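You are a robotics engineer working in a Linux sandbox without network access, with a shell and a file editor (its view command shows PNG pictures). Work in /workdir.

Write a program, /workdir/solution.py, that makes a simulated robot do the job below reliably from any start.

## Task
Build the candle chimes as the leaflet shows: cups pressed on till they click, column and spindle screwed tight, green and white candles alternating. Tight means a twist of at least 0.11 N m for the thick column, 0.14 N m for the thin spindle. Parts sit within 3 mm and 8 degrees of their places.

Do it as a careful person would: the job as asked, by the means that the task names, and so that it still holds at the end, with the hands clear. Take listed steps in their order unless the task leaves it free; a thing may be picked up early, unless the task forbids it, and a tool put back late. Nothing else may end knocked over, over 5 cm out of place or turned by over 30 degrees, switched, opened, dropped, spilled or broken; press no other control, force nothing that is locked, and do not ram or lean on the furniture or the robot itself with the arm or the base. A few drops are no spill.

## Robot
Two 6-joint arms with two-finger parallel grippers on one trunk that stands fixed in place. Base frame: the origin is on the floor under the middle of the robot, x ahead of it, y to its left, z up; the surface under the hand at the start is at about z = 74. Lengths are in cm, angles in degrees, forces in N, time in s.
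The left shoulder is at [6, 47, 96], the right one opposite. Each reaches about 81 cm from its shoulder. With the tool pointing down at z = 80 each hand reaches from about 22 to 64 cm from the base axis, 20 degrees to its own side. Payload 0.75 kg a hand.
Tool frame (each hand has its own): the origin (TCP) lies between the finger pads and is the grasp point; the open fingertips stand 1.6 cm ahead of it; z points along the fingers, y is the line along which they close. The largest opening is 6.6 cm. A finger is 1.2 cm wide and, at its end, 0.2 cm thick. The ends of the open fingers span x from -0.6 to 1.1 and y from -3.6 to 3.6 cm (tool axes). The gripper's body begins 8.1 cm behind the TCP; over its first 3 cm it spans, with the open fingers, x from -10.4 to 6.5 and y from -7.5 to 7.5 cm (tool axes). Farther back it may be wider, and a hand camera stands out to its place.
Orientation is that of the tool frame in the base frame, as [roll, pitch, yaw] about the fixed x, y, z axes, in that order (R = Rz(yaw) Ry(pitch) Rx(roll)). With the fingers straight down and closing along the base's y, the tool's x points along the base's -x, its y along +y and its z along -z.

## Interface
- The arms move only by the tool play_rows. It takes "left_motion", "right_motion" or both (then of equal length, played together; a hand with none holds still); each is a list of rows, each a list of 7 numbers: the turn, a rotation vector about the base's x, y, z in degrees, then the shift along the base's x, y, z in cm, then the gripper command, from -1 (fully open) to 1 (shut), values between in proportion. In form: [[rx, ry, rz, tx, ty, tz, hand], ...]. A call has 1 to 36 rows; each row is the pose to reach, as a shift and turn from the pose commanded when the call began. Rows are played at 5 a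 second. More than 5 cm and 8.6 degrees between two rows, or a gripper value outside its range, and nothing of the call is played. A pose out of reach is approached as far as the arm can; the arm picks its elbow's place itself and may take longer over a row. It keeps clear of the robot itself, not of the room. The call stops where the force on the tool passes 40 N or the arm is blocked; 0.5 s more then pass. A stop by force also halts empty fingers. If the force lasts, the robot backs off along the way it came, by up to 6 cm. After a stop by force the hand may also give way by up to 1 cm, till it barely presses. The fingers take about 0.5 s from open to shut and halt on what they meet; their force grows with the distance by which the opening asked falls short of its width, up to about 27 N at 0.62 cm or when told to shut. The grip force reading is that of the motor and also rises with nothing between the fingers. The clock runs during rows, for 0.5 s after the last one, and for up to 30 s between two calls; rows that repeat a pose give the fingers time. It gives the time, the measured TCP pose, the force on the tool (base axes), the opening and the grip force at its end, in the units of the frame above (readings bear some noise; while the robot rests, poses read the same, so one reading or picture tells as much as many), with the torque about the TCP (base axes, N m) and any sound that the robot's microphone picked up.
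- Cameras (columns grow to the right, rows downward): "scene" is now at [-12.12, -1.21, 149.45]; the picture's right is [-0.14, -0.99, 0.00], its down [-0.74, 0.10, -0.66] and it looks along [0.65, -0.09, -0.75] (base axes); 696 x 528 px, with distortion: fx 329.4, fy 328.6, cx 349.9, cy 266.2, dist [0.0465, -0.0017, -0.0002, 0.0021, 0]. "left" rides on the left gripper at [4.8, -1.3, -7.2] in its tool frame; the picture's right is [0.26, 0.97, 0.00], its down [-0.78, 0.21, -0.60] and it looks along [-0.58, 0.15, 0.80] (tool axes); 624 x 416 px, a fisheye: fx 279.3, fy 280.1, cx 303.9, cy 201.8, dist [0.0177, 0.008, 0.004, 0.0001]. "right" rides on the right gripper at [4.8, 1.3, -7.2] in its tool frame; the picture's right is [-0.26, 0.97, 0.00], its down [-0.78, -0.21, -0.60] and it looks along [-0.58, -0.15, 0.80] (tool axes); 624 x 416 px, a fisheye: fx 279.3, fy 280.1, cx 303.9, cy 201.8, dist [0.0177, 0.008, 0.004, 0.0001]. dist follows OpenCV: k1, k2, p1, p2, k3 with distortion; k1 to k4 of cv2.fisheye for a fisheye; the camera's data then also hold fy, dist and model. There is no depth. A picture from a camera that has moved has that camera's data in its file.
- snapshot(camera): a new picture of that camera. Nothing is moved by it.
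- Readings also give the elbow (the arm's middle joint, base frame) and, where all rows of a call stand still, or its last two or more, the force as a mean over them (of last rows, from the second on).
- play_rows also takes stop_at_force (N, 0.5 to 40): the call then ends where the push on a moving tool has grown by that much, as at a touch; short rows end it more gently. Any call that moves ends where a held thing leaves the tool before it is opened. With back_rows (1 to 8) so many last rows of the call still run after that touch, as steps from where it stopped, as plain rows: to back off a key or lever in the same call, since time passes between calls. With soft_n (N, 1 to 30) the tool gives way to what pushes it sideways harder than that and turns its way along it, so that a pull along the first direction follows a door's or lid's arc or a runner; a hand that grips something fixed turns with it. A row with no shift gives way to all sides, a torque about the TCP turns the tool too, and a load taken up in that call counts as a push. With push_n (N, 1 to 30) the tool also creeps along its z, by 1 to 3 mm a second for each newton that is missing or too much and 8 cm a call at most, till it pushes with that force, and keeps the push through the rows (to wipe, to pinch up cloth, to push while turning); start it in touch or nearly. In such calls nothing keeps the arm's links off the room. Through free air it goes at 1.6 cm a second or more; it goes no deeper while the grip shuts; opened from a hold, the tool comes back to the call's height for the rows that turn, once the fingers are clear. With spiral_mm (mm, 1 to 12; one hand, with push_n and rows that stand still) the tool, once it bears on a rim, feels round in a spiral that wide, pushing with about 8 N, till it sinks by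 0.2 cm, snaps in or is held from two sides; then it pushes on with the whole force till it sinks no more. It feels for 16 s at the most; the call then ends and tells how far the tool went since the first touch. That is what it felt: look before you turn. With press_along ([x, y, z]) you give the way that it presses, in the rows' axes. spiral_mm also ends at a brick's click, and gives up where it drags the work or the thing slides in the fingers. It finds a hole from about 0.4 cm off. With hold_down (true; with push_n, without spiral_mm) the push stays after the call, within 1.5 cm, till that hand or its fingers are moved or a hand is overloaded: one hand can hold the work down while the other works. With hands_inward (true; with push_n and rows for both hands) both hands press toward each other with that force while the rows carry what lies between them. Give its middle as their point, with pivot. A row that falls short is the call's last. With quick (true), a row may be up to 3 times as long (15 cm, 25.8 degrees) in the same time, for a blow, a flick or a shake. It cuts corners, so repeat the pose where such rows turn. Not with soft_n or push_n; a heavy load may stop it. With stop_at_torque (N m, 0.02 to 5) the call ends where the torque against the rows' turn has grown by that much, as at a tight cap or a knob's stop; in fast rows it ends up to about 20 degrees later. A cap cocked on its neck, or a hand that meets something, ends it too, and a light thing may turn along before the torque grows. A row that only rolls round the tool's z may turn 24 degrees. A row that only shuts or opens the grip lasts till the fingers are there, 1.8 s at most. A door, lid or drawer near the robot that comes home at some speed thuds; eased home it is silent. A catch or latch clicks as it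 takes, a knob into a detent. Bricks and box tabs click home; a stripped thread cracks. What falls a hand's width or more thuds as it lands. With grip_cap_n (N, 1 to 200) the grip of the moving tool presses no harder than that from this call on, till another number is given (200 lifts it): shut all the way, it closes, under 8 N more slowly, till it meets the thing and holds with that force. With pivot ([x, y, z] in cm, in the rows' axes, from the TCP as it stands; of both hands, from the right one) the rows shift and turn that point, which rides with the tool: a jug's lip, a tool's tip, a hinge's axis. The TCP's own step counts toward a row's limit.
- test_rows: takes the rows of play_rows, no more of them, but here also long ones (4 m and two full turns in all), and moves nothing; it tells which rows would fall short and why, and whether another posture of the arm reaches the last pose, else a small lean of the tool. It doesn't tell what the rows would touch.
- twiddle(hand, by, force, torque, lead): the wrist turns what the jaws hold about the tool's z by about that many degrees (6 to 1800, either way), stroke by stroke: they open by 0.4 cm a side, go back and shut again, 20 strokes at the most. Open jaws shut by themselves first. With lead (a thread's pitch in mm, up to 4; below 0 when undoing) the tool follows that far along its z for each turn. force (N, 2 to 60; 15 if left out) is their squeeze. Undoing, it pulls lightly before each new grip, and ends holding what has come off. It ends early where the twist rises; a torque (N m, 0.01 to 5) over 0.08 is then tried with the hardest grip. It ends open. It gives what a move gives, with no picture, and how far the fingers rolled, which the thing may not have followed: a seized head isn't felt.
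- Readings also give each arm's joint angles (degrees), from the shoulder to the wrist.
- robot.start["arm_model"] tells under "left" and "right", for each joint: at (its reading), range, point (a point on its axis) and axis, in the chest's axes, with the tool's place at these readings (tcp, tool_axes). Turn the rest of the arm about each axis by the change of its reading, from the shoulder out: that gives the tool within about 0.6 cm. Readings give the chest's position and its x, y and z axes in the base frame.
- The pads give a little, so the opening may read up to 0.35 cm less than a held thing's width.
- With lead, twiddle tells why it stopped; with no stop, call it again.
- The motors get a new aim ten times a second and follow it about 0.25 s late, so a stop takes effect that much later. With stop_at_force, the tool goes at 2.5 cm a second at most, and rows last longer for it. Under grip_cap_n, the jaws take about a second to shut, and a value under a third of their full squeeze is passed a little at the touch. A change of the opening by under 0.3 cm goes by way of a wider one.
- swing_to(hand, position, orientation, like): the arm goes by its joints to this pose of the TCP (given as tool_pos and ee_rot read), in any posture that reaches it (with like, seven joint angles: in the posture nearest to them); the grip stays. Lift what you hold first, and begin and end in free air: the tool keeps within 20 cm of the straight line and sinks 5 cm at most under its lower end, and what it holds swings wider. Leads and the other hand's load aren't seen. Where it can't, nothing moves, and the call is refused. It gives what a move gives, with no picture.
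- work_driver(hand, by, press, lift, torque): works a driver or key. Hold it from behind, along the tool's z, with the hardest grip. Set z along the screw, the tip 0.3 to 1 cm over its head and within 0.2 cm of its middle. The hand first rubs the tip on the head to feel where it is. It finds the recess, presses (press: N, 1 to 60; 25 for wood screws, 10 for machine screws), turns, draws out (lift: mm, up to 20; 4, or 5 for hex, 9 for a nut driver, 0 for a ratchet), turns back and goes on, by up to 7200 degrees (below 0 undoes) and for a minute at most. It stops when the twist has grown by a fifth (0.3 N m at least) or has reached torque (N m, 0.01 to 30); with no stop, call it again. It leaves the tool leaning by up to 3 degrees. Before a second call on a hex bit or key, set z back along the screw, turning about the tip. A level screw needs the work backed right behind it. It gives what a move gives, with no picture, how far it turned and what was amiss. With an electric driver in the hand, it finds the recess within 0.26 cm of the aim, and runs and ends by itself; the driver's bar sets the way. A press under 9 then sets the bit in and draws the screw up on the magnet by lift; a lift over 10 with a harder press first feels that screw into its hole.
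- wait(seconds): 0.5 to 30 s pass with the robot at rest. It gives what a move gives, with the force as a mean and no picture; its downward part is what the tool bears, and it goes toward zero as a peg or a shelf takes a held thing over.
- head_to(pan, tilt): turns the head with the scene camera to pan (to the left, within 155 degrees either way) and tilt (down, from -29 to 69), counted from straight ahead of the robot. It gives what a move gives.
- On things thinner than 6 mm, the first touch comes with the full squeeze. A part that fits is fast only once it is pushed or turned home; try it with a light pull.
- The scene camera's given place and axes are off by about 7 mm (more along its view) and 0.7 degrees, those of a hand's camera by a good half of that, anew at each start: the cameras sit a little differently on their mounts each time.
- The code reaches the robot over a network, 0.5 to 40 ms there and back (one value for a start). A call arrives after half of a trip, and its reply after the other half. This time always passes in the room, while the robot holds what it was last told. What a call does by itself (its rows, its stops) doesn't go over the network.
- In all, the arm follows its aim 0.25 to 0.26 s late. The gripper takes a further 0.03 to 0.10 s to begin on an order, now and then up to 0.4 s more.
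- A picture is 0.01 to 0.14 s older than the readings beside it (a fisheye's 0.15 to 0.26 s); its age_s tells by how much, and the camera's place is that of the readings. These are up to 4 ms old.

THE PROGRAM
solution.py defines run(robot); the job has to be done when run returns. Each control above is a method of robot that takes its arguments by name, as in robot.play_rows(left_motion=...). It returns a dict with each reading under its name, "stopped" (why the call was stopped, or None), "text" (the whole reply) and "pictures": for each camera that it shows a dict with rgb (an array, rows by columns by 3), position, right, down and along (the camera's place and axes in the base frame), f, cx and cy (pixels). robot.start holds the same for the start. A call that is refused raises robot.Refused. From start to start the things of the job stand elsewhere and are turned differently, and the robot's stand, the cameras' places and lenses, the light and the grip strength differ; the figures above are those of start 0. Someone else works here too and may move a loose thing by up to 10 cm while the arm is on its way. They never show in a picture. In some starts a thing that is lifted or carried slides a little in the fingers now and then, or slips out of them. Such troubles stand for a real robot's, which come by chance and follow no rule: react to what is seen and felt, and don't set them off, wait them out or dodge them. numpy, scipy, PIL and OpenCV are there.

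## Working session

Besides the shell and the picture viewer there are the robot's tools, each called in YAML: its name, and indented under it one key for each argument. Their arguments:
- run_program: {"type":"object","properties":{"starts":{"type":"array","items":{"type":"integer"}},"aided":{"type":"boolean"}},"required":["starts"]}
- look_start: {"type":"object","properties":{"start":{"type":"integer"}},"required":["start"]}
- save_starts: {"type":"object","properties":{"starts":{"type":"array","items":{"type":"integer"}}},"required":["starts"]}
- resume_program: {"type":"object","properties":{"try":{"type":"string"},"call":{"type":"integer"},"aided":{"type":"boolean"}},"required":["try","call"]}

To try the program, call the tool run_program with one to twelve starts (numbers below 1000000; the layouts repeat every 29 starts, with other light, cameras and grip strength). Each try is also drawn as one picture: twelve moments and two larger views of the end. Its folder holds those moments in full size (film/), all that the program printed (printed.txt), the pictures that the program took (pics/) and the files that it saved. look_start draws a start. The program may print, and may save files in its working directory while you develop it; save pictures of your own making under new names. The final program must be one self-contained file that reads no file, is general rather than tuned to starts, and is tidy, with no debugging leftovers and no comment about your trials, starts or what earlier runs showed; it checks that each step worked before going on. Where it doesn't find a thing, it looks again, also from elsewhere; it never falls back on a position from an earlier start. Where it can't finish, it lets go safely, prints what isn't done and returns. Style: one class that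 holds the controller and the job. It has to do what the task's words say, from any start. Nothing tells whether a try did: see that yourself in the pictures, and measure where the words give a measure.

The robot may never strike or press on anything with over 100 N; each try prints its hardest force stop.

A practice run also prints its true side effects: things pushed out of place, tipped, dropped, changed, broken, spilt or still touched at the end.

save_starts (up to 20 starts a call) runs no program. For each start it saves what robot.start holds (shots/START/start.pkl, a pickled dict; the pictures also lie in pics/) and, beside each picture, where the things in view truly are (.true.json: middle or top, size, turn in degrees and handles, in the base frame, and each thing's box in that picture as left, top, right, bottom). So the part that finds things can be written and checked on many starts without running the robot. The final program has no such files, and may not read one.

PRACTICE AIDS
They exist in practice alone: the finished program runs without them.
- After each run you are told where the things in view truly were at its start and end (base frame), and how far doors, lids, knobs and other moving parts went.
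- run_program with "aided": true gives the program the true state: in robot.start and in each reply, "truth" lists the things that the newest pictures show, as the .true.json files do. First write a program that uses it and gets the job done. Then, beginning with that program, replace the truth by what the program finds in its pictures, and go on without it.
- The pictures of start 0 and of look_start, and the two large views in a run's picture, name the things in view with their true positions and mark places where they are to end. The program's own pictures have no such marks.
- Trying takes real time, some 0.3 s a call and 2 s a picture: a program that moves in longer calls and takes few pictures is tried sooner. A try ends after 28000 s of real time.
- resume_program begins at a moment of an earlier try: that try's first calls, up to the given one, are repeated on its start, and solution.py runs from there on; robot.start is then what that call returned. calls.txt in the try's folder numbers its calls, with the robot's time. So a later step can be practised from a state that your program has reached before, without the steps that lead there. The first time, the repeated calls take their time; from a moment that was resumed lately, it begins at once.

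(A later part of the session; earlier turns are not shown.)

```bash
cd /workdir; ls; wc -l src/*.py dev/*.py; cat src/a_head.py
```

```text
dev
m.png
pics
runs
shots
solution.py
src
start0
   591 src/a_head.py
   213 src/b_filter.py
   155 src/c_motion.py
   121 src/d_plan.py
   188 src/e_find.py
   318 src/f_job.py
    48 dev/ba.py
    23 dev/cam.py
     9 dev/cl.py
    74 dev/exp.py
    67 dev/harness.py
    17 dev/lay.py
    76 dev/lib.py
  1586 dev/main.py
    18 dev/mont.py
    11 dev/off.py
     6 dev/rt.py
    36 dev/run.py
    11 dev/sc.py
    10 dev/sh.py
    49 dev/shapes.py
    42 dev/sym.py
    41 dev/t1.py
    31 dev/t10.py
    15 dev/t11.py
    25 dev/t12.py
    24 dev/t13.py
    36 dev/t2.py
    16 dev/t3.py
    34 dev/t4.py
    18 dev/t5.py
    12 dev/t6.py
    39 dev/t7.py
    20 dev/t8.py
    10 dev/t9.py
    84 dev/track.py
  4074 total
"""Builds the candle chimes with two arms.

Every part has a shape model that is fitted to the edges in the pictures. One Kalman filter holds
the poses of the parts together with the errors of the arms and cameras, so each look also
calibrates the robot. Lengths are in cm and angles in degrees; a pose is a 4 x 4 matrix.
"""
import itertools
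from types import SimpleNamespace

import cv2
import numpy as np

TABLE = 74.0
EX, EY, EZ = np.eye(3)

# The arms.
UPPER_ARM, FOREARM, HAND = np.array([5.95, 0.0, 30.0]), 30.0, 19.975
JOINT_LOW = np.array([-120.0, -60.0, 26.0, -100.0, 12.0, -168.0])
JOINT_HIGH = np.array([120.0, 68.0, 160.0, 100.0, 121.0, 168.0])
FULL_OPENING = 6.6
# Sections of a finger in tool axes: z, least and greatest x, least and greatest y from its pad.
FINGER = np.array([[-8.1, -1.7, 2.0, 0.7, 2.5], [-6.2, -1.7, 1.95, 0.7, 2.53],
                   [-5.4, -1.65, 2.77, 0.62, 2.51], [-4.75, -1.6, 2.68, 0.57, 2.51],
                   [-4.0, -1.55, 1.95, 0.51, 2.44], [-0.85, -0.92, 1.32, 0.22, 1.08],
                   [1.48, -0.16, 0.83, 0.0, 0.12]])
# Opposite corners of boxes round the rail, camera, motor, bracket and wrist, in tool axes.
BODY = np.array([[[-1.9, -7.5, -10.4], [1.9, 7.5, -7.4]], [[2.0, -2.6, -9.6], [6.5, 2.6, -7.0]],
                 [[-3.8, -2.3, -14.0], [2.8, 2.3, -9.0]], [[-10.6, -2.4, -13.8], [-3.8, 2.4, -9.8]],
                 [[-4.0, -4.0, -24.0], [4.0, 4.0, -13.3]]])
PLATE_EDGE, PLATE_TOP = 18.3, 83.3

# The chimes.
FOOT_RADIUS, PEG_RADIUS, PIN_RADIUS, EYELET_RADIUS = 8.0, 5.22, 4.5, 6.83
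ALL_ROUND = range(0, 360, 15)


def handle(height, width, yaws=ALL_ROUND, offset=0.0, penalty=0.0):
    """A place for the fingertips on a part: how high, how far along its x, and from which sides."""
    return SimpleNamespace(**locals())


def part(material, count=1, period=0, handles=(), entry=0.0, push=0.2, tilt=55, torque=0.0, holds=()):
    """A kind of thing.

    It looks the same after a turn by period (0: it is round). It meets its seat entry cm above
    home, is aimed push cm below it with the hand tilted by tilt at most, and is screwed on with
    torque. A holder has sockets for another kind at the places along its x that holds lists.
    """
    return SimpleNamespace(**locals())


PARTS = {
    "foot": part("brass", period=90, handles=[handle(1.45, 0.53)]),
    "cup": part("brass", 4, handles=[handle(1.5, 2.0)], entry=0.8, push=0.9, tilt=30),
    "column": part("brass", handles=[handle(2.8, 2.05)], entry=0.8, push=0.0, tilt=0, torque=0.11),
    "bar": part("brass", period=180, entry=1.4, handles=[
        handle(0.05, 1.77, (0, 180)), *[handle(0.05, 1.77, (0, 180), x, 1.0) for x in (-2, 2)],
        *[handle(0.7, 0.53, ALL_ROUND, x, 5.0) for x in (-PIN_RADIUS, PIN_RADIUS)]]),
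    "spindle": part("brass", handles=[handle(0.55, 2.05)], entry=0.8, push=0.0, tilt=0, torque=0.14),
    "bell": part("steel", 2, handles=[handle(0.2, 3.25)], entry=1.2),
    "candle": part("wax", 4, handles=[handle(4.6, 1.08)], entry=1.5, push=0.1),
    "wheel": part("brass", period=180, handles=[handle(1.8, 1.7)], entry=2.2),
    "striker": part("striker", 2, period=180, entry=6.15, push=0.0, handles=[
        handle(7.1, 0.46, (0, 180)), handle(7.0, 2.4, (90, 270), penalty=9.0)]),
    "rack": part("wood", period=180, holds=("candle", (-7.5, -2.5, 2.5, 7.5))),
    "block": part("wood", period=180, holds=("striker", (-3.05, 3.05))),
    "rest": part("wood", period=180),
}


def unit(v):
    return v / np.maximum(np.linalg.norm(v, axis=-1, keepdims=True), 1e-9)


def pose(shift=(0, 0, 0), turn=(0, 0, 0)):
    """The pose with this origin and this rotation vector."""
    matrix = np.eye(4)
    matrix[:3, :3] = cv2.Rodrigues(np.radians(np.asarray(turn, float)))[0]
    matrix[:3, 3] = shift
    return matrix


def spin(axis, angle):
    return pose(turn=axis * angle)


def turn_of(matrix):
    return np.degrees(cv2.Rodrigues(matrix[:3, :3].copy())[0].ravel())


def inverse(matrix):
    result = np.eye(4)
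    result[:3, :3] = matrix[:3, :3].T
    result[:3, 3] = -matrix[:3, 3] @ matrix[:3, :3]
    return result


def carry(matrix, points):
    return points @ matrix[:3, :3].T + matrix[:3, 3]


def nudged(matrix, twist):
    """Turns a pose about its own origin by twist[:3] and shifts it by twist[3:]."""
    result = pose(turn=twist[:3]) @ matrix
    result[:3, 3] = matrix[:3, 3] + twist[3:]
    return result


def twist_between(start, end):
    return np.r_[turn_of(end @ inverse(start)), end[:3, 3] - start[:3, 3]]


def raised(matrix, height):
    return pose(EZ * height) @ matrix


def heading(vector):
    return np.degrees(np.arctan2(vector[1], vector[0]))


def lean(matrix):
    return np.degrees(np.arccos(np.clip(matrix[2, 2], -1, 1)))


def downward(point, yaw, tilt=0.0):
    """A tool pose with the fingers down, the camera facing yaw, and the fingers tilted that way."""
    return pose(point, EZ * yaw) @ spin(EY, 180 - tilt)


def hand_boxes(opening):
    """Boxes round both fingers together, and round the hand's body with a margin."""
    levels = np.array([-5.4, -4.0, -2.4, -1.0, 0.0, 0.8, 1.6])
    low, high, _, back = (np.interp(levels[:-1], FINGER[:, 0], row) for row in FINGER.T[1:])
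    levels[0] = FINGER[0, 0]
    fingers = np.stack([np.c_[low, -back - opening / 2, levels[:-1]],
                        np.c_[high, back + opening / 2, levels[1:]]], 1)
    return np.r_[fingers, BODY + [[-0.6], [0.6]]]


def corners_of(boxes):
    return np.array([corner for low, high in boxes for corner in itertools.product(*zip(low, high))])


BODY_CORNERS = corners_of(BODY)


def fingertips(tool, opening):
    return carry(tool, corners_of([[[-0.16, -opening / 2, 1.6], [0.83, opening / 2, 1.6]]]))


def box_distance(boxes, place, points):
    """The least distance between points and boxes that ride on a pose."""
    local = carry(inverse(place), points)
    local = local[((local > boxes[:, 0].min(0) - 4) & (local < boxes[:, 1].max(0) + 4)).all(1)]
    gaps = np.maximum(boxes[:, :1] - local, local - boxes[:, 1:]).clip(0)
    return np.sqrt(np.einsum("ijk,ijk->ij", gaps, gaps).min(initial=16))


def line_distance(start, end, points):
    """The least distance between points and a stretch of a line."""
    way = end - start
    along = np.clip((points - start) @ way / (way @ way + 1e-9), 0, 1)
    return np.linalg.norm(points - start - along[:, None] * way, axis=1).min(initial=99)


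def off_axis(place, points):
    """Leaves out the points of a pin that runs through a part at this pose."""
    return points[np.linalg.norm(carry(inverse(place), points)[:, :2], axis=1) > 0.65]


def link_poses(side, joints):
    """Poses of the six joints and of the tool from the shoulder; side is 1 for the right arm."""
    axes = (EZ * side, EY, EY, EZ * side, EY, EZ * side)
    links = (EZ * 0, EZ * 0, UPPER_ARM, EZ * 20, EZ * (FOREARM - 20), EZ * 10.5)
    poses = [np.eye(4)]
    for axis, link, angle in zip(axes, links, joints):
        poses.append(poses[-1] @ pose(link, axis * angle))
    return poses[1:] + [poses[-1] @ pose(EZ * (HAND - 10.5))]


def solve_joints(side, tool):
    """Joint angles, elbow up, for a tool pose from the shoulder; stretched if it is too far."""
    wrist = tool[:3, 3] - HAND * tool[:3, 2]
    span, upper = np.linalg.norm(wrist), np.linalg.norm(UPPER_ARM)
    slope = heading((wrist[2], np.hypot(*wrist[:2])))
    cosines = [(upper ** 2 + span ** 2 - FOREARM ** 2) / (2 * upper * span),
               (FOREARM ** 2 + span ** 2 - upper ** 2) / (2 * FOREARM * span)]
    above, below = np.degrees(np.arccos(np.clip(cosines, -1, 1)))
    above += heading(UPPER_ARM[::-2])
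    rest = spin(EY, -slope - below) @ spin(EZ, -heading(wrist)) @ tool
    return np.array([side * heading(wrist), slope - above, above + below,
                     side * heading(rest[:2, 2]), lean(rest),
                     side * heading((-rest[2, 0], rest[2, 1]))])


def weight_torques(joints):
    """Roughly what the arm's own weight puts on each joint, in N m."""
    _, shoulder, elbow, roll, wrist, _ = np.radians(joints)
    slope = shoulder + elbow
    hand = 0.7 * (np.sin(slope) * np.cos(wrist) + np.cos(slope) * np.cos(roll) * np.sin(wrist))
    forearm = hand + 3.53 * np.sin(slope)
    return np.array([0, forearm + 6.18 * np.sin(shoulder + 0.196), forearm, 0, hand, 0])


def loft(rings, step=0.22):
    """A solid through rings of corners: points along its edges, and its convex slices."""
    rings = np.array(rings, float)
    nexts, corners = np.roll(rings, -1, 1), rings.shape[1]
    faces = unit(np.cross(nexts[1:] - rings[:-1], rings[1:] - nexts[:-1]))
    start, end, face_a, face_b = (np.concatenate(pair).reshape(-1, 3) for pair in (
        (rings[1:-1], rings[:-1]), (nexts[1:-1], rings[1:]),
        (faces[:-1], faces), (faces[1:], np.roll(faces, 1, 1))))
    count = np.maximum(1, np.round(np.linalg.norm(end - start, axis=1) / step)).astype(int)
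    edge = np.repeat(np.arange(len(start)), count)
    along = ((end - start) / count[:, None])[edge]
    place = np.arange(len(edge)) - (np.cumsum(count) - count)[edge] + 0.5
    middles = rings.mean(1)
    axis = unit(np.cross(rings - middles[:, None], nexts - middles[:, None]).sum((0, 1)))
    sides, slices = np.arange(16) * corners // 16, []
    rising = np.flatnonzero(np.diff(middles @ axis) > 0.01)
    for k in rising:
        normals = faces[k, sides]
        depth = (normals * (rings[k, sides] - middles[k])).sum(1) * (0.975 if corners > 4 else 1)
        slices.append(np.r_[np.c_[normals, normals @ middles[k] + depth - 0.03],
                            [[*axis, axis @ middles[k + 1] - 0.005],
                             [*-axis, -axis @ middles[k] - 0.005]]])
    return dict(points=start[edge] + along * place[:, None], along=along, face_a=face_a[edge],
                face_b=face_b[edge], slices=np.float32(slices).reshape(-1, 18, 4),
                corners=np.concatenate([rings[rising + k][:, sides] for k in (0, 1)], 1))


def lathe(profile, place=np.eye(4), corners=32, step=0.22):
    """A turned solid from (radius, height) pairs."""
    angle = np.arange(corners) * 2 * np.pi / corners
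    return loft([carry(place, np.c_[r * np.cos(angle), r * np.sin(angle), np.full(corners, z)])
                 for r, z in profile], step)


def rod(radius, low, high, place, step=0.22):
    return lathe([(0, low), (radius, low), (radius, high), (0, high)], place, 16, step)


def prism(sections, place=np.eye(4), step=0.22):
    """A solid through rectangles (z, least x, greatest x, least y, greatest y)."""
    rings = np.array([[[a, c, z], [b, c, z], [b, d, z], [a, d, z]] for z, a, b, c, d in sections])
    caps = np.repeat(rings.mean(1, keepdims=True), 4, 1)
    return loft(carry(place, np.r_[caps[:1], rings, caps[-1:]]), step)


def box(length, width, height, place=np.eye(4), step=0.4):
    return prism([(z, -length / 2, length / 2, -width / 2, width / 2) for z in (0, height)],
                 place, step)


def shape(*solids):
    result = SimpleNamespace(**{key: np.concatenate([s[key] for s in solids]) for key in solids[0]})
    points = result.points
    result.crease = (result.face_a * result.face_b).sum(1) < 0.89
    result.bounds = np.array([points.min(0), points.max(0)])
    result.middle = result.bounds.mean(0)
    result.radius = np.linalg.norm(points - result.middle, axis=1).max()
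    result.cloud = points[np.unique(np.round(points / 0.6), axis=0, return_index=True)[1]]
    heights = [-carry(spin(EX, roll), points - result.middle)[:, 2].min() for roll in range(-2, 184, 2)]
    result.rolls = [2 * k for k in range(91) if heights[k + 1] < min(heights[k], heights[k + 2])]
    return result


SHAPES = {
    "foot": shape(
        lathe([(0, 0), (8, 0), (8, 0.52), (7.8, 0.75), (1.6, 0.78)], corners=96, step=0.9),
        lathe([(1.7, 0.78), (1.6, 0.78), (1.22, 1.38), (0.27, 1.38), (0.27, 2.2), (0, 2.2)]),
        *[lathe([(0.24, 0.78), (0.24, 1.54), (0, 1.54)], spin(EZ, a) @ pose(EX * PEG_RADIUS), 16)
          for a in range(45, 360, 90)]),
    "cup": shape(lathe([(0, 0), (0.92, 0), (0.92, 0.72), (1.45, 1.18), (1.45, 1.28), (1.07, 1.28),
                        (1.08, 2.8), (0.79, 2.8), (0.62, 2.6)])),
    "column": shape(lathe([(0, 0), (1.13, 0), (1.13, 1.06), (0.66, 1.69), (1.05, 2.5),
                           (1.05, 4.53), (0.61, 5.67), (1.1, 5.88), (1.1, 6.2), (0.29, 6.2),
                           (0.29, 7.45), (0.12, 7.6), (0, 7.6)])),
    "bar": shape(
        box(10.8, 1.79, 0.58, step=0.22), lathe([(0.6, 0.58), (0.38, 0.58), (0.38, 0)], corners=16),
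        *[lathe([(0.5, 0.58), (0.27, 0.58), (0.27, 1.8), (0, 1.8)], pose(EX * x), 16)
          for x in (-PIN_RADIUS, PIN_RADIUS)]),
    "spindle": shape(lathe([(0, 0), (1.09, 0), (1.09, 1.98), (0.38, 2.6), (0.38, 6.1), (0.8, 6.1),
                            (0.8, 6.4), (0.25, 6.4), (0.25, 8.38), (0, 8.6)])),
    "bell": shape(lathe([(0, 0), (1.71, 0), (1.46, 1.48), (0.87, 1.96), (0.3, 2.25), (0.3, 2.44),
                         (0.2, 2.7), (0, 2.7)])),
    "candle": shape(lathe([(0, 0), (0.59, 0), (0.59, 5.6), (0.21, 6.2), (0, 6.2)])),
    "wheel": shape(
        lathe([(0, 0), (0.88, 0), (0.88, 3.4), (0.27, 3.4), (0.27, 3)]),
        rod(0.19, -6.2, 6.2, pose(EZ * 0.23, EY * 90), 0.4),
        *[lathe([(0, 0.03), (0.68, 0.03), (0.68, 0.89), (0.38, 0.89), (0.2, 0.7)], pose(EX * x), 16)
          for x in (-EYELET_RADIUS, EYELET_RADIUS)],
        *[prism([(z, -0.04, 0.04, -y, y) for z, y in ((0.7, 0.25), (5.13, 1.4), (5.85, 0.59))],
                pose(EZ * 0.77, EZ * (22.5 + a)) @ spin(EX, 22.2) @ spin(EY, 90), 0.4)
          for a in range(0, 360, 45)]),
    "striker": shape(
        lathe([(0, 0), (0.18, 0), (0.18, 6.15), (0.59, 6.15), (0.59, 6.38), (0.18, 6.38),
               (0.18, 7.6)], corners=16),
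        *[rod(0.61, -0.26, 0.26, pose((x, 0, z), EX * 90))
          for x, z in ((-0.62, 7.54), (0.62, 7.54), (0, 8.43))]),
    "rack": shape(box(18.2, 3.2, 1.87)),
    "block": shape(box(10.0, 4.0, 3.45)),
    "rest": shape(box(6.0, 1.0, 0.4), *[box(1.0, 4.0, 1.2, pose(EX * x)) for x in (-3.5, 3.5)]),
    "plate": shape(box(20, 200, PLATE_TOP - TABLE, pose((PLATE_EDGE - 10, 0, TABLE)), 10)),
    "finger": shape(prism(FINGER, step=0.15)),
    "thumb": shape(prism(FINGER[:, [0, 1, 2, 4, 3]] * [1, 1, 1, -1, -1], step=0.15)),
< truncated lines 353-374 >
...s meet a level plane."""
    undistort = cv2.fisheye.undistortPoints if view.fisheye else cv2.undistortPoints
    flat = ((np.asarray(pixels, float) - view.centre) / view.focal).reshape(-1, 1, 2)
    flat = undistort(np.ascontiguousarray(flat), np.eye(3), view.dist).reshape(-1, 2)
    rays = np.c_[flat, np.ones(len(flat))] @ view.pose[:3, :3].T
    length = (height - view.pose[2, 3]) / np.minimum(rays[:, 2], -1e-3)
    return view.pose[:3, 3] + rays * length[:, None]


def in_frame(view, points):
    pixels = project(view, points)
    inside = ((pixels > 3) & (pixels < np.array(view.rgb.shape[1::-1]) - 4)).all(1)
    if view.fisheye:
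        inside &= np.linalg.norm(pixels - view.centre, axis=1) < 1.1 * view.focal[0]
    return inside & ((points - view.pose[:3, 3]) @ view.pose[:3, 2] > 0)


def hidden(view, points, solids):
    """Which points lie behind one of the (shape, pose) pairs."""
    result = np.zeros(len(points), bool)
    for solid, place in solids:
        back = inverse(place)
        local, eye = np.float32(carry(back, points)), np.float32(carry(back, view.pose[:3, 3]))
        sight = eye - local
        nearest = np.clip(((solid.middle - local) * sight).sum(1) / (sight ** 2).sum(1), 0, 1)
        miss = np.linalg.norm(local + nearest[:, None] * sight - solid.middle, axis=1)
        near = np.flatnonzero(~result & (miss < solid.radius))
        if len(near):
            normals, depths = solid.slices[..., :3], solid.slices[..., 3]
            here = (local[near] @ normals.reshape(-1, 3).T).reshape(len(near), -1, 18) - depths
            there = normals @ eye - depths
            crossing = here / (here - there + np.float32(1e-9))
            enter = np.where(here > 0, np.where(there > 0, 9, crossing), 0).max(2)
            leave = np.where((there > 0) & (here <= 0), crossing, 1).min(2)
            result[near] = (enter < leave).any(1)
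    return result


def outline(view, solid, place, others=()):
    """The edges of a shape that show in a view, or None if too few do."""
    sight = carry(inverse(place), view.pose[:3, 3]) - solid.points
    front_a, front_b = (solid.face_a * sight).sum(1) > 0, (solid.face_b * sight).sum(1) > 0
    index = np.flatnonzero((front_a != front_b) | (solid.crease & front_a))
    index = index[~hidden(view, carry(place, solid.points[index]), [(solid, place)])]
    total = len(index)
    index = index[in_frame(view, carry(place, solid.points[index]))]
    index = index[~hidden(view, carry(place, solid.points[index]), others)]
    if len(index) < 8:
        return None
    points, rim = solid.points[index], (front_a != front_b)[index]
    pixels = project(view, carry(place, points))
    tangent = (project(view, carry(place, points + 0.1 * solid.along[index])) - pixels) * 10
    outward = project(view, carry(place, points + 0.02 * (solid.face_a + solid.face_b)[index]))
    normals = unit(tangent)[:, ::-1] * [1, -1]
    normals *= np.where(((outward - pixels) * normals).sum(1) < 0, -1, 1)[:, None]
    weights = np.minimum(np.linalg.norm(tangent, axis=1), 8) * np.where(rim, 0.2, 0.1)
    return SimpleNamespace(points=points, pixels=pixels, normals=normals, weights=weights,
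                           rim=rim, share=len(index) / total)


def sample(image, pixels):
    return cv2.remap(image, np.float32(pixels), None, cv2.INTER_LINEAR)


def slopes(view, pixels, normals, blur):
    """How fast the colour changes across and along an edge, for rows of pixels."""
    if blur not in view.slopes:
        mix = np.float32([[0.3, 0.59, 0.11], [0.4, 0.4, -0.8], [0.8, -0.8, 0]])
        smooth = cv2.GaussianBlur(cv2.transform(np.float32(view.rgb), mix), (0, 0), 0.6 * blur)
        view.slopes[blur] = [cv2.Sobel(smooth, -1, x, 1 - x, scale=blur ** 0.7 / 8) for x in (1, 0)]
    by_x, by_y = (sample(image, pixels) for image in view.slopes[blur])
    x, y = np.float32(normals.T[:, :, None, None])
    return (np.sqrt(np.einsum("ijk,ijk->ij", slope, slope))
            for slope in (by_x * x + by_y * y, by_x * y - by_y * x))


def pixel_motion(view, points, place):
    """The pixels of a shape's points, and how they move with each of the six parts of a twist."""
    world = carry(place, points)
    pixels = project(view, world)
    by_shift = np.stack([project(view, world + 1e-3 * e) - pixels for e in np.eye(3)], 2) * 1e3
    by_turn = np.radians(np.cross((world - place[:3, 3])[:, None], by_shift))
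    return pixels, np.concatenate([by_turn, by_shift], 2)


def likely_twists(view, edges, place, spread, count):
    """Tries a grid over the twists that the covariance allows; gives the best and its pitch."""
    pick = np.searchsorted(np.cumsum(edges.weights), np.linspace(0, edges.weights.sum(), 102)[1:-1])
    pixels, motion = pixel_motion(view, edges.points[pick], place)
    normals = edges.normals[pick]
    root = np.linalg.cholesky(spread + 1e-9 * np.eye(6))
    _, sizes, ways = np.linalg.svd(np.einsum("ni,nij->nj", normals, motion) @ root / 10, False)
    if sizes[0] < 0.9:
        return [np.zeros(6)], 1.5
    pitch = 1.5
    while np.prod(2 * np.floor(3 * sizes / pitch) + 1) > 5000:
        pitch *= 1.1
    grid = np.meshgrid(*[np.arange(-n, n + 1) * pitch / max(size, 1e-6)
                         for n, size in zip(np.floor(3 * sizes / pitch), sizes)])
    grid = np.stack(grid, -1).reshape(-1, 6)
    grid = grid[(grid ** 2).sum(1) < 12]
    twists = grid @ ways @ root.T
    moved = pixels[:, None] + (motion @ twists.T).transpose(0, 2, 1)
    across, along = slopes(view, moved, normals, 2 if pitch < 2.5 else 4)
    score = ((across ** 2 - along ** 2) / (across ** 2 + along ** 2 + 40)).mean(0)
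    score -= 0.004 * (grid ** 2).sum(1)
    best = []
    while len(best) < count and score.max() > (best[0][0] - 0.08 if best else -1):
        k = score.argmax()
        best.append((score[k], twists[k]))
        score[np.linalg.norm((grid - grid[k]) * sizes, axis=1) < 2.1 * pitch] = -9
    return [twist for _, twist in best], pitch


def nearest_edges(view, pixels, normals, width, room):
    """For each point of an outline, how far the nearest edge in the picture is, and how clear."""
    steps = np.arange(-int(2.5 * width) - 2, int(2.5 * width) + 3)
    across, along = slopes(view, pixels[:, None] + normals[:, None] * steps[:, None], normals, 1)
    before, peak, after = across[:, :-2], across[:, 1:-1], across[:, 2:]
    bend = np.minimum(before - 2 * peak + after, -1e-6)
    offset = steps[1:-1] + np.clip(0.5 * (before - after) / bend, -0.5, 0.5)
    strength = np.maximum(peak - along[:, 1:-1], 0)
    clear = strength ** 2 / (strength ** 2 + 25) * (peak >= before) * (peak > after)
    clear *= (offset > room[0][:, None]) & (offset < room[1][:, None])
    best = np.argmax(clear * (1 + 0.15 * np.log1p(strength)) * np.exp(-(offset / width) ** 2 / 2), 1)
    rows = np.arange(len(pixels))
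    return offset[rows, best], clear[rows, best]


def refine(view, solid, place, spread, others, twist, widths):
    """Pulls a shape onto the picture's edges, from a first twist and with narrowing reach."""
    for step, width in enumerate(widths):
        if step % 3 == 0:
            edges = outline(view, solid, nudged(place, twist), others)
            if edges is None:
                return None
            normals, tangents = np.float32(edges.normals), np.float32(edges.normals[:, ::-1] * [1, -1])
            apart, aside = (way @ np.float32(edges.pixels.T) for way in (normals, tangents))
            apart, aside = apart - np.diag(apart)[:, None], aside - np.diag(aside)[:, None]
            beside = (abs(aside) < 3) & (abs(normals @ normals.T) > 0.85)
            inner = np.where(beside & (apart < -0.7), apart, -99).max(1)
            outer = np.where(beside & (apart > 0.7), apart, 99).min(1)
            weights = edges.weights * np.where(np.minimum(-inner, outer) < 2.8, 0.4 * (outer > 20), 1)
        pixels, motion = pixel_motion(view, edges.points, nudged(place, twist))
        slack = 2 * max(0, width - 1.5)
        offset, clear = nearest_edges(view, pixels, edges.normals, width,
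                                      (inner / 2 - slack, outer / 2 + slack))
        rows = np.einsum("ni,nij->nj", edges.normals, motion)
        wanted = offset + rows @ twist
        for _ in range(3):
            trust = weights * clear / (1 + ((wanted - rows @ twist) / (0.6 * width)) ** 2)
            trust *= 2.0 / width ** 2
            information, pull = rows.T @ (rows * trust[:, None]), rows.T @ (trust * wanted)
            twist = np.linalg.solve(np.eye(6) + spread @ information, spread @ pull)
    matched = weights @ (clear * (abs(wanted - rows @ twist) < 1.2))
    return SimpleNamespace(twist=twist, pose=nudged(place, twist), information=information,
                           pull=pull, score=matched / (weights.sum() + 1), edges=edges,
                           surprise=twist @ np.linalg.solve(spread + 1e-9 * np.eye(6), twist))


def fit_shape(view, solid, place, spread, others=(), tries=3):
    """The best fit of a shape near a pose whose error has this covariance; None if out of sight."""
    edges = outline(view, solid, place, others)
    if edges is None:
        return None
    twists, pitch = likely_twists(view, edges, place, spread, tries)
    widths = np.geomspace(1.5 * pitch, 1.2, 6 if pitch < 2.5 else 9)
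    fits = [refine(view, solid, place, spread, others, twist, widths) for twist in twists]
    return max(filter(None, fits), key=lambda fit: fit.score - 0.003 * fit.surprise, default=None)


MAP_ORIGIN, MAP_SCALE, MAP_SIZE = np.array([14.0, -78.0]), 4, (284, 568)
MAP_POINTS = np.dstack([*np.meshgrid(*(MAP_ORIGIN[k] + np.arange(MAP_SIZE[k]) / MAP_SCALE for k in (0, 1))),
                        np.full(MAP_SIZE[::-1], TABLE)])


def ramp(values, low, high):
    return np.float32(np.clip((values - low) / (high - low), 0, 1))


def table_maps(view, seen):
    """The picture laid flat on the table, as maps of how strongly each material shows."""
    points = MAP_POINTS.reshape(-1, 3)
    seen = seen * in_frame(view, points).reshape(MAP_SIZE[::-1])
    smooth = cv2.GaussianBlur(np.float32(view.rgb) + 2, (0, 0), 1.0 if view.fisheye else 0.3)
    flat = sample(smooth, project(view, points).reshape(*seen.shape, 2)) + 0.01
    middle = np.r_[flat[(seen > 0.5) & (abs(MAP_POINTS - [42, -5, TABLE]) < [18, 48, 1]).all(2)], [[1, 1, 1]]]
    middle = middle[middle[:, 2] > 0.65 * np.percentile(middle[:, 2], 90)]
    red, green, blue = np.moveaxis(flat / np.median(middle, 0), 2, 0)
    around = cv2.medianBlur(np.uint8(np.clip(green, 0, 2) * 120), 35) / 120 + 0.01
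    warm, leaf = ramp(blue / red, 0.88, 0.55), ramp(green / red, 1.1, 1.3)
    pale = ramp(np.minimum(red - 0.5, blue), 0.3, 0.45)
    uneven = cv2.morphologyEx(ramp(abs(green / around - 1), 0.06, 0.2), cv2.MORPH_CLOSE, np.ones((5, 5)))
    paper = (green > 1.33) & (warm < 0.3) & (seen > 0.5) & (MAP_POINTS[..., 0] > 50)
    paper = cv2.morphologyEx(np.uint8(paper), cv2.MORPH_OPEN, np.ones((11, 11)))
    seen = np.float32(seen)
    if paper.sum() > 60 * MAP_SCALE ** 2:
        leaflet = cv2.convexHull(cv2.findNonZero(paper))
        cv2.polylines(cv2.fillConvexPoly(seen, leaflet, 0), [leaflet], True, 0, 5)
    return dict(seen=seen, bare=(green > 0.62) & (warm < 0.3), green=leaf, striker=np.maximum(warm, leaf),
                brass=warm * (1 - 0.5 * pale), wood=warm * ramp(blue / red, 0.1, 0.4),
                white=ramp(red / around, 1.08, 1.3) * (1 - warm), steel=uneven * (1 - 2 * np.maximum(warm, leaf)))


def table_top(bare):
    """The least and greatest x and y of the table, from a map of where it is bare."""
    def extent(profile, places):
        return places[np.convolve(profile > 0.5, np.ones(17), "same") > 16][[0, -1]] + [-1, 1]

    xs, ys = MAP_POINTS[0, :, 0], MAP_POINTS[:, 0, 1]
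    depth = extent(bare[abs(ys + 5) < 50].mean(0) * (xs > 22), xs)
    return np.c_[depth, extent(bare[:, abs(xs - depth[0] - 4) < 3].mean(1), ys)]


def silhouette(view, solid, place, corner=(0, 0), size=MAP_SIZE):
    """The part of the table that a shape hides, in a window of the maps."""
    eye, corners = view.pose[:3, 3], carry(place, solid.corners)
    stretch = (eye[2] - TABLE) / np.maximum(eye[2] - corners[..., 2:], 0.2)
    cells = (eye[:2] + (corners - eye)[..., :2] * stretch - MAP_ORIGIN) * MAP_SCALE - corner
    mask = np.zeros((size[1] * 3, size[0] * 3), np.float32)
    for piece in np.int32(cells * 3 + 1.5):
        cv2.fillConvexPoly(mask, cv2.convexHull(piece), 1)
    return cv2.resize(mask, size, interpolation=cv2.INTER_AREA)


def resting(solid, spot, yaw=0, roll=0):
    """The pose of a shape that lies on the table with its middle over a spot."""
    turn = spin(EZ, yaw) @ spin(EX, roll)
    lowest = carry(turn, solid.corners)[..., 2].min()
    return pose([*(spot[:2] - carry(turn, solid.middle)[:2]), TABLE - lowest]) @ turn


def overlap(view, solid, place, material, seen, reach):
    """Slides a silhouette over a map by up to reach cells; gives its best match and that pose."""
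    half = int(1.5 * solid.radius * MAP_SCALE) + 8
    middle = on_level(view, project(view, carry(place, solid.middle[None])), TABLE)[0, :2]
    cell = np.clip(np.round((middle - MAP_ORIGIN) * MAP_SCALE), 0, np.subtract(MAP_SIZE, 1))
    inside = silhouette(view, solid, place, cell - half, (2 * half + 1,) * 2)
    around = cv2.dilate(np.float32(inside > 0.2), cv2.getStructuringElement(cv2.MORPH_ELLIPSE, (13, 13)))
    material, seen = (cv2.getRectSubPix(image, (2 * (half + reach) + 1,) * 2, cell.tolist())
                      for image in (material, seen))
    shared, shown, found = (cv2.matchTemplate(image, mask, cv2.TM_CCORR) for image, mask in (
        (material * seen, inside), (seen, inside ** 2), (material ** 2 * seen, around)))
    whole = (inside ** 2).sum() + 1
    match = 2 * shared / (shown + found + 0.25 * (whole - shown)) * (shown > 0.35 * whole)
    _, best, _, at = cv2.minMaxLoc(match)
    shrink = 1 - (carry(place, solid.middle)[2] - TABLE) / (view.pose[2, 3] - TABLE)
    return best, pose([*np.subtract(at, reach) / MAP_SCALE * shrink, 0]) @ place


def sightings(view, solid, material, seen, attitudes):
    """For each patch of a material, the pose of a shape that explains it best."""
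    spread = max(0.6, 0.4 * solid.radius) * MAP_SCALE
    density = cv2.GaussianBlur(material * seen, (0, 0), spread)
    peaks = (density > 0.1) & (density == cv2.dilate(density, np.ones((7, 7))))
    result = []
    for cell in cv2.connectedComponentsWithStats(np.uint8(peaks))[3][1:]:
        spot = cell / MAP_SCALE + MAP_ORIGIN
        if not view.fisheye or np.linalg.norm(spot - view.pose[:2, 3]) < 1.8 * (view.pose[2, 3] - TABLE):
            match, place = max((overlap(view, solid, resting(solid, spot, *attitude), material, seen,
                                        int(2 * spread)) for attitude in attitudes), key=lambda pair: pair[0])
            if match > 0.4:
                result.append(place)
    return result
```

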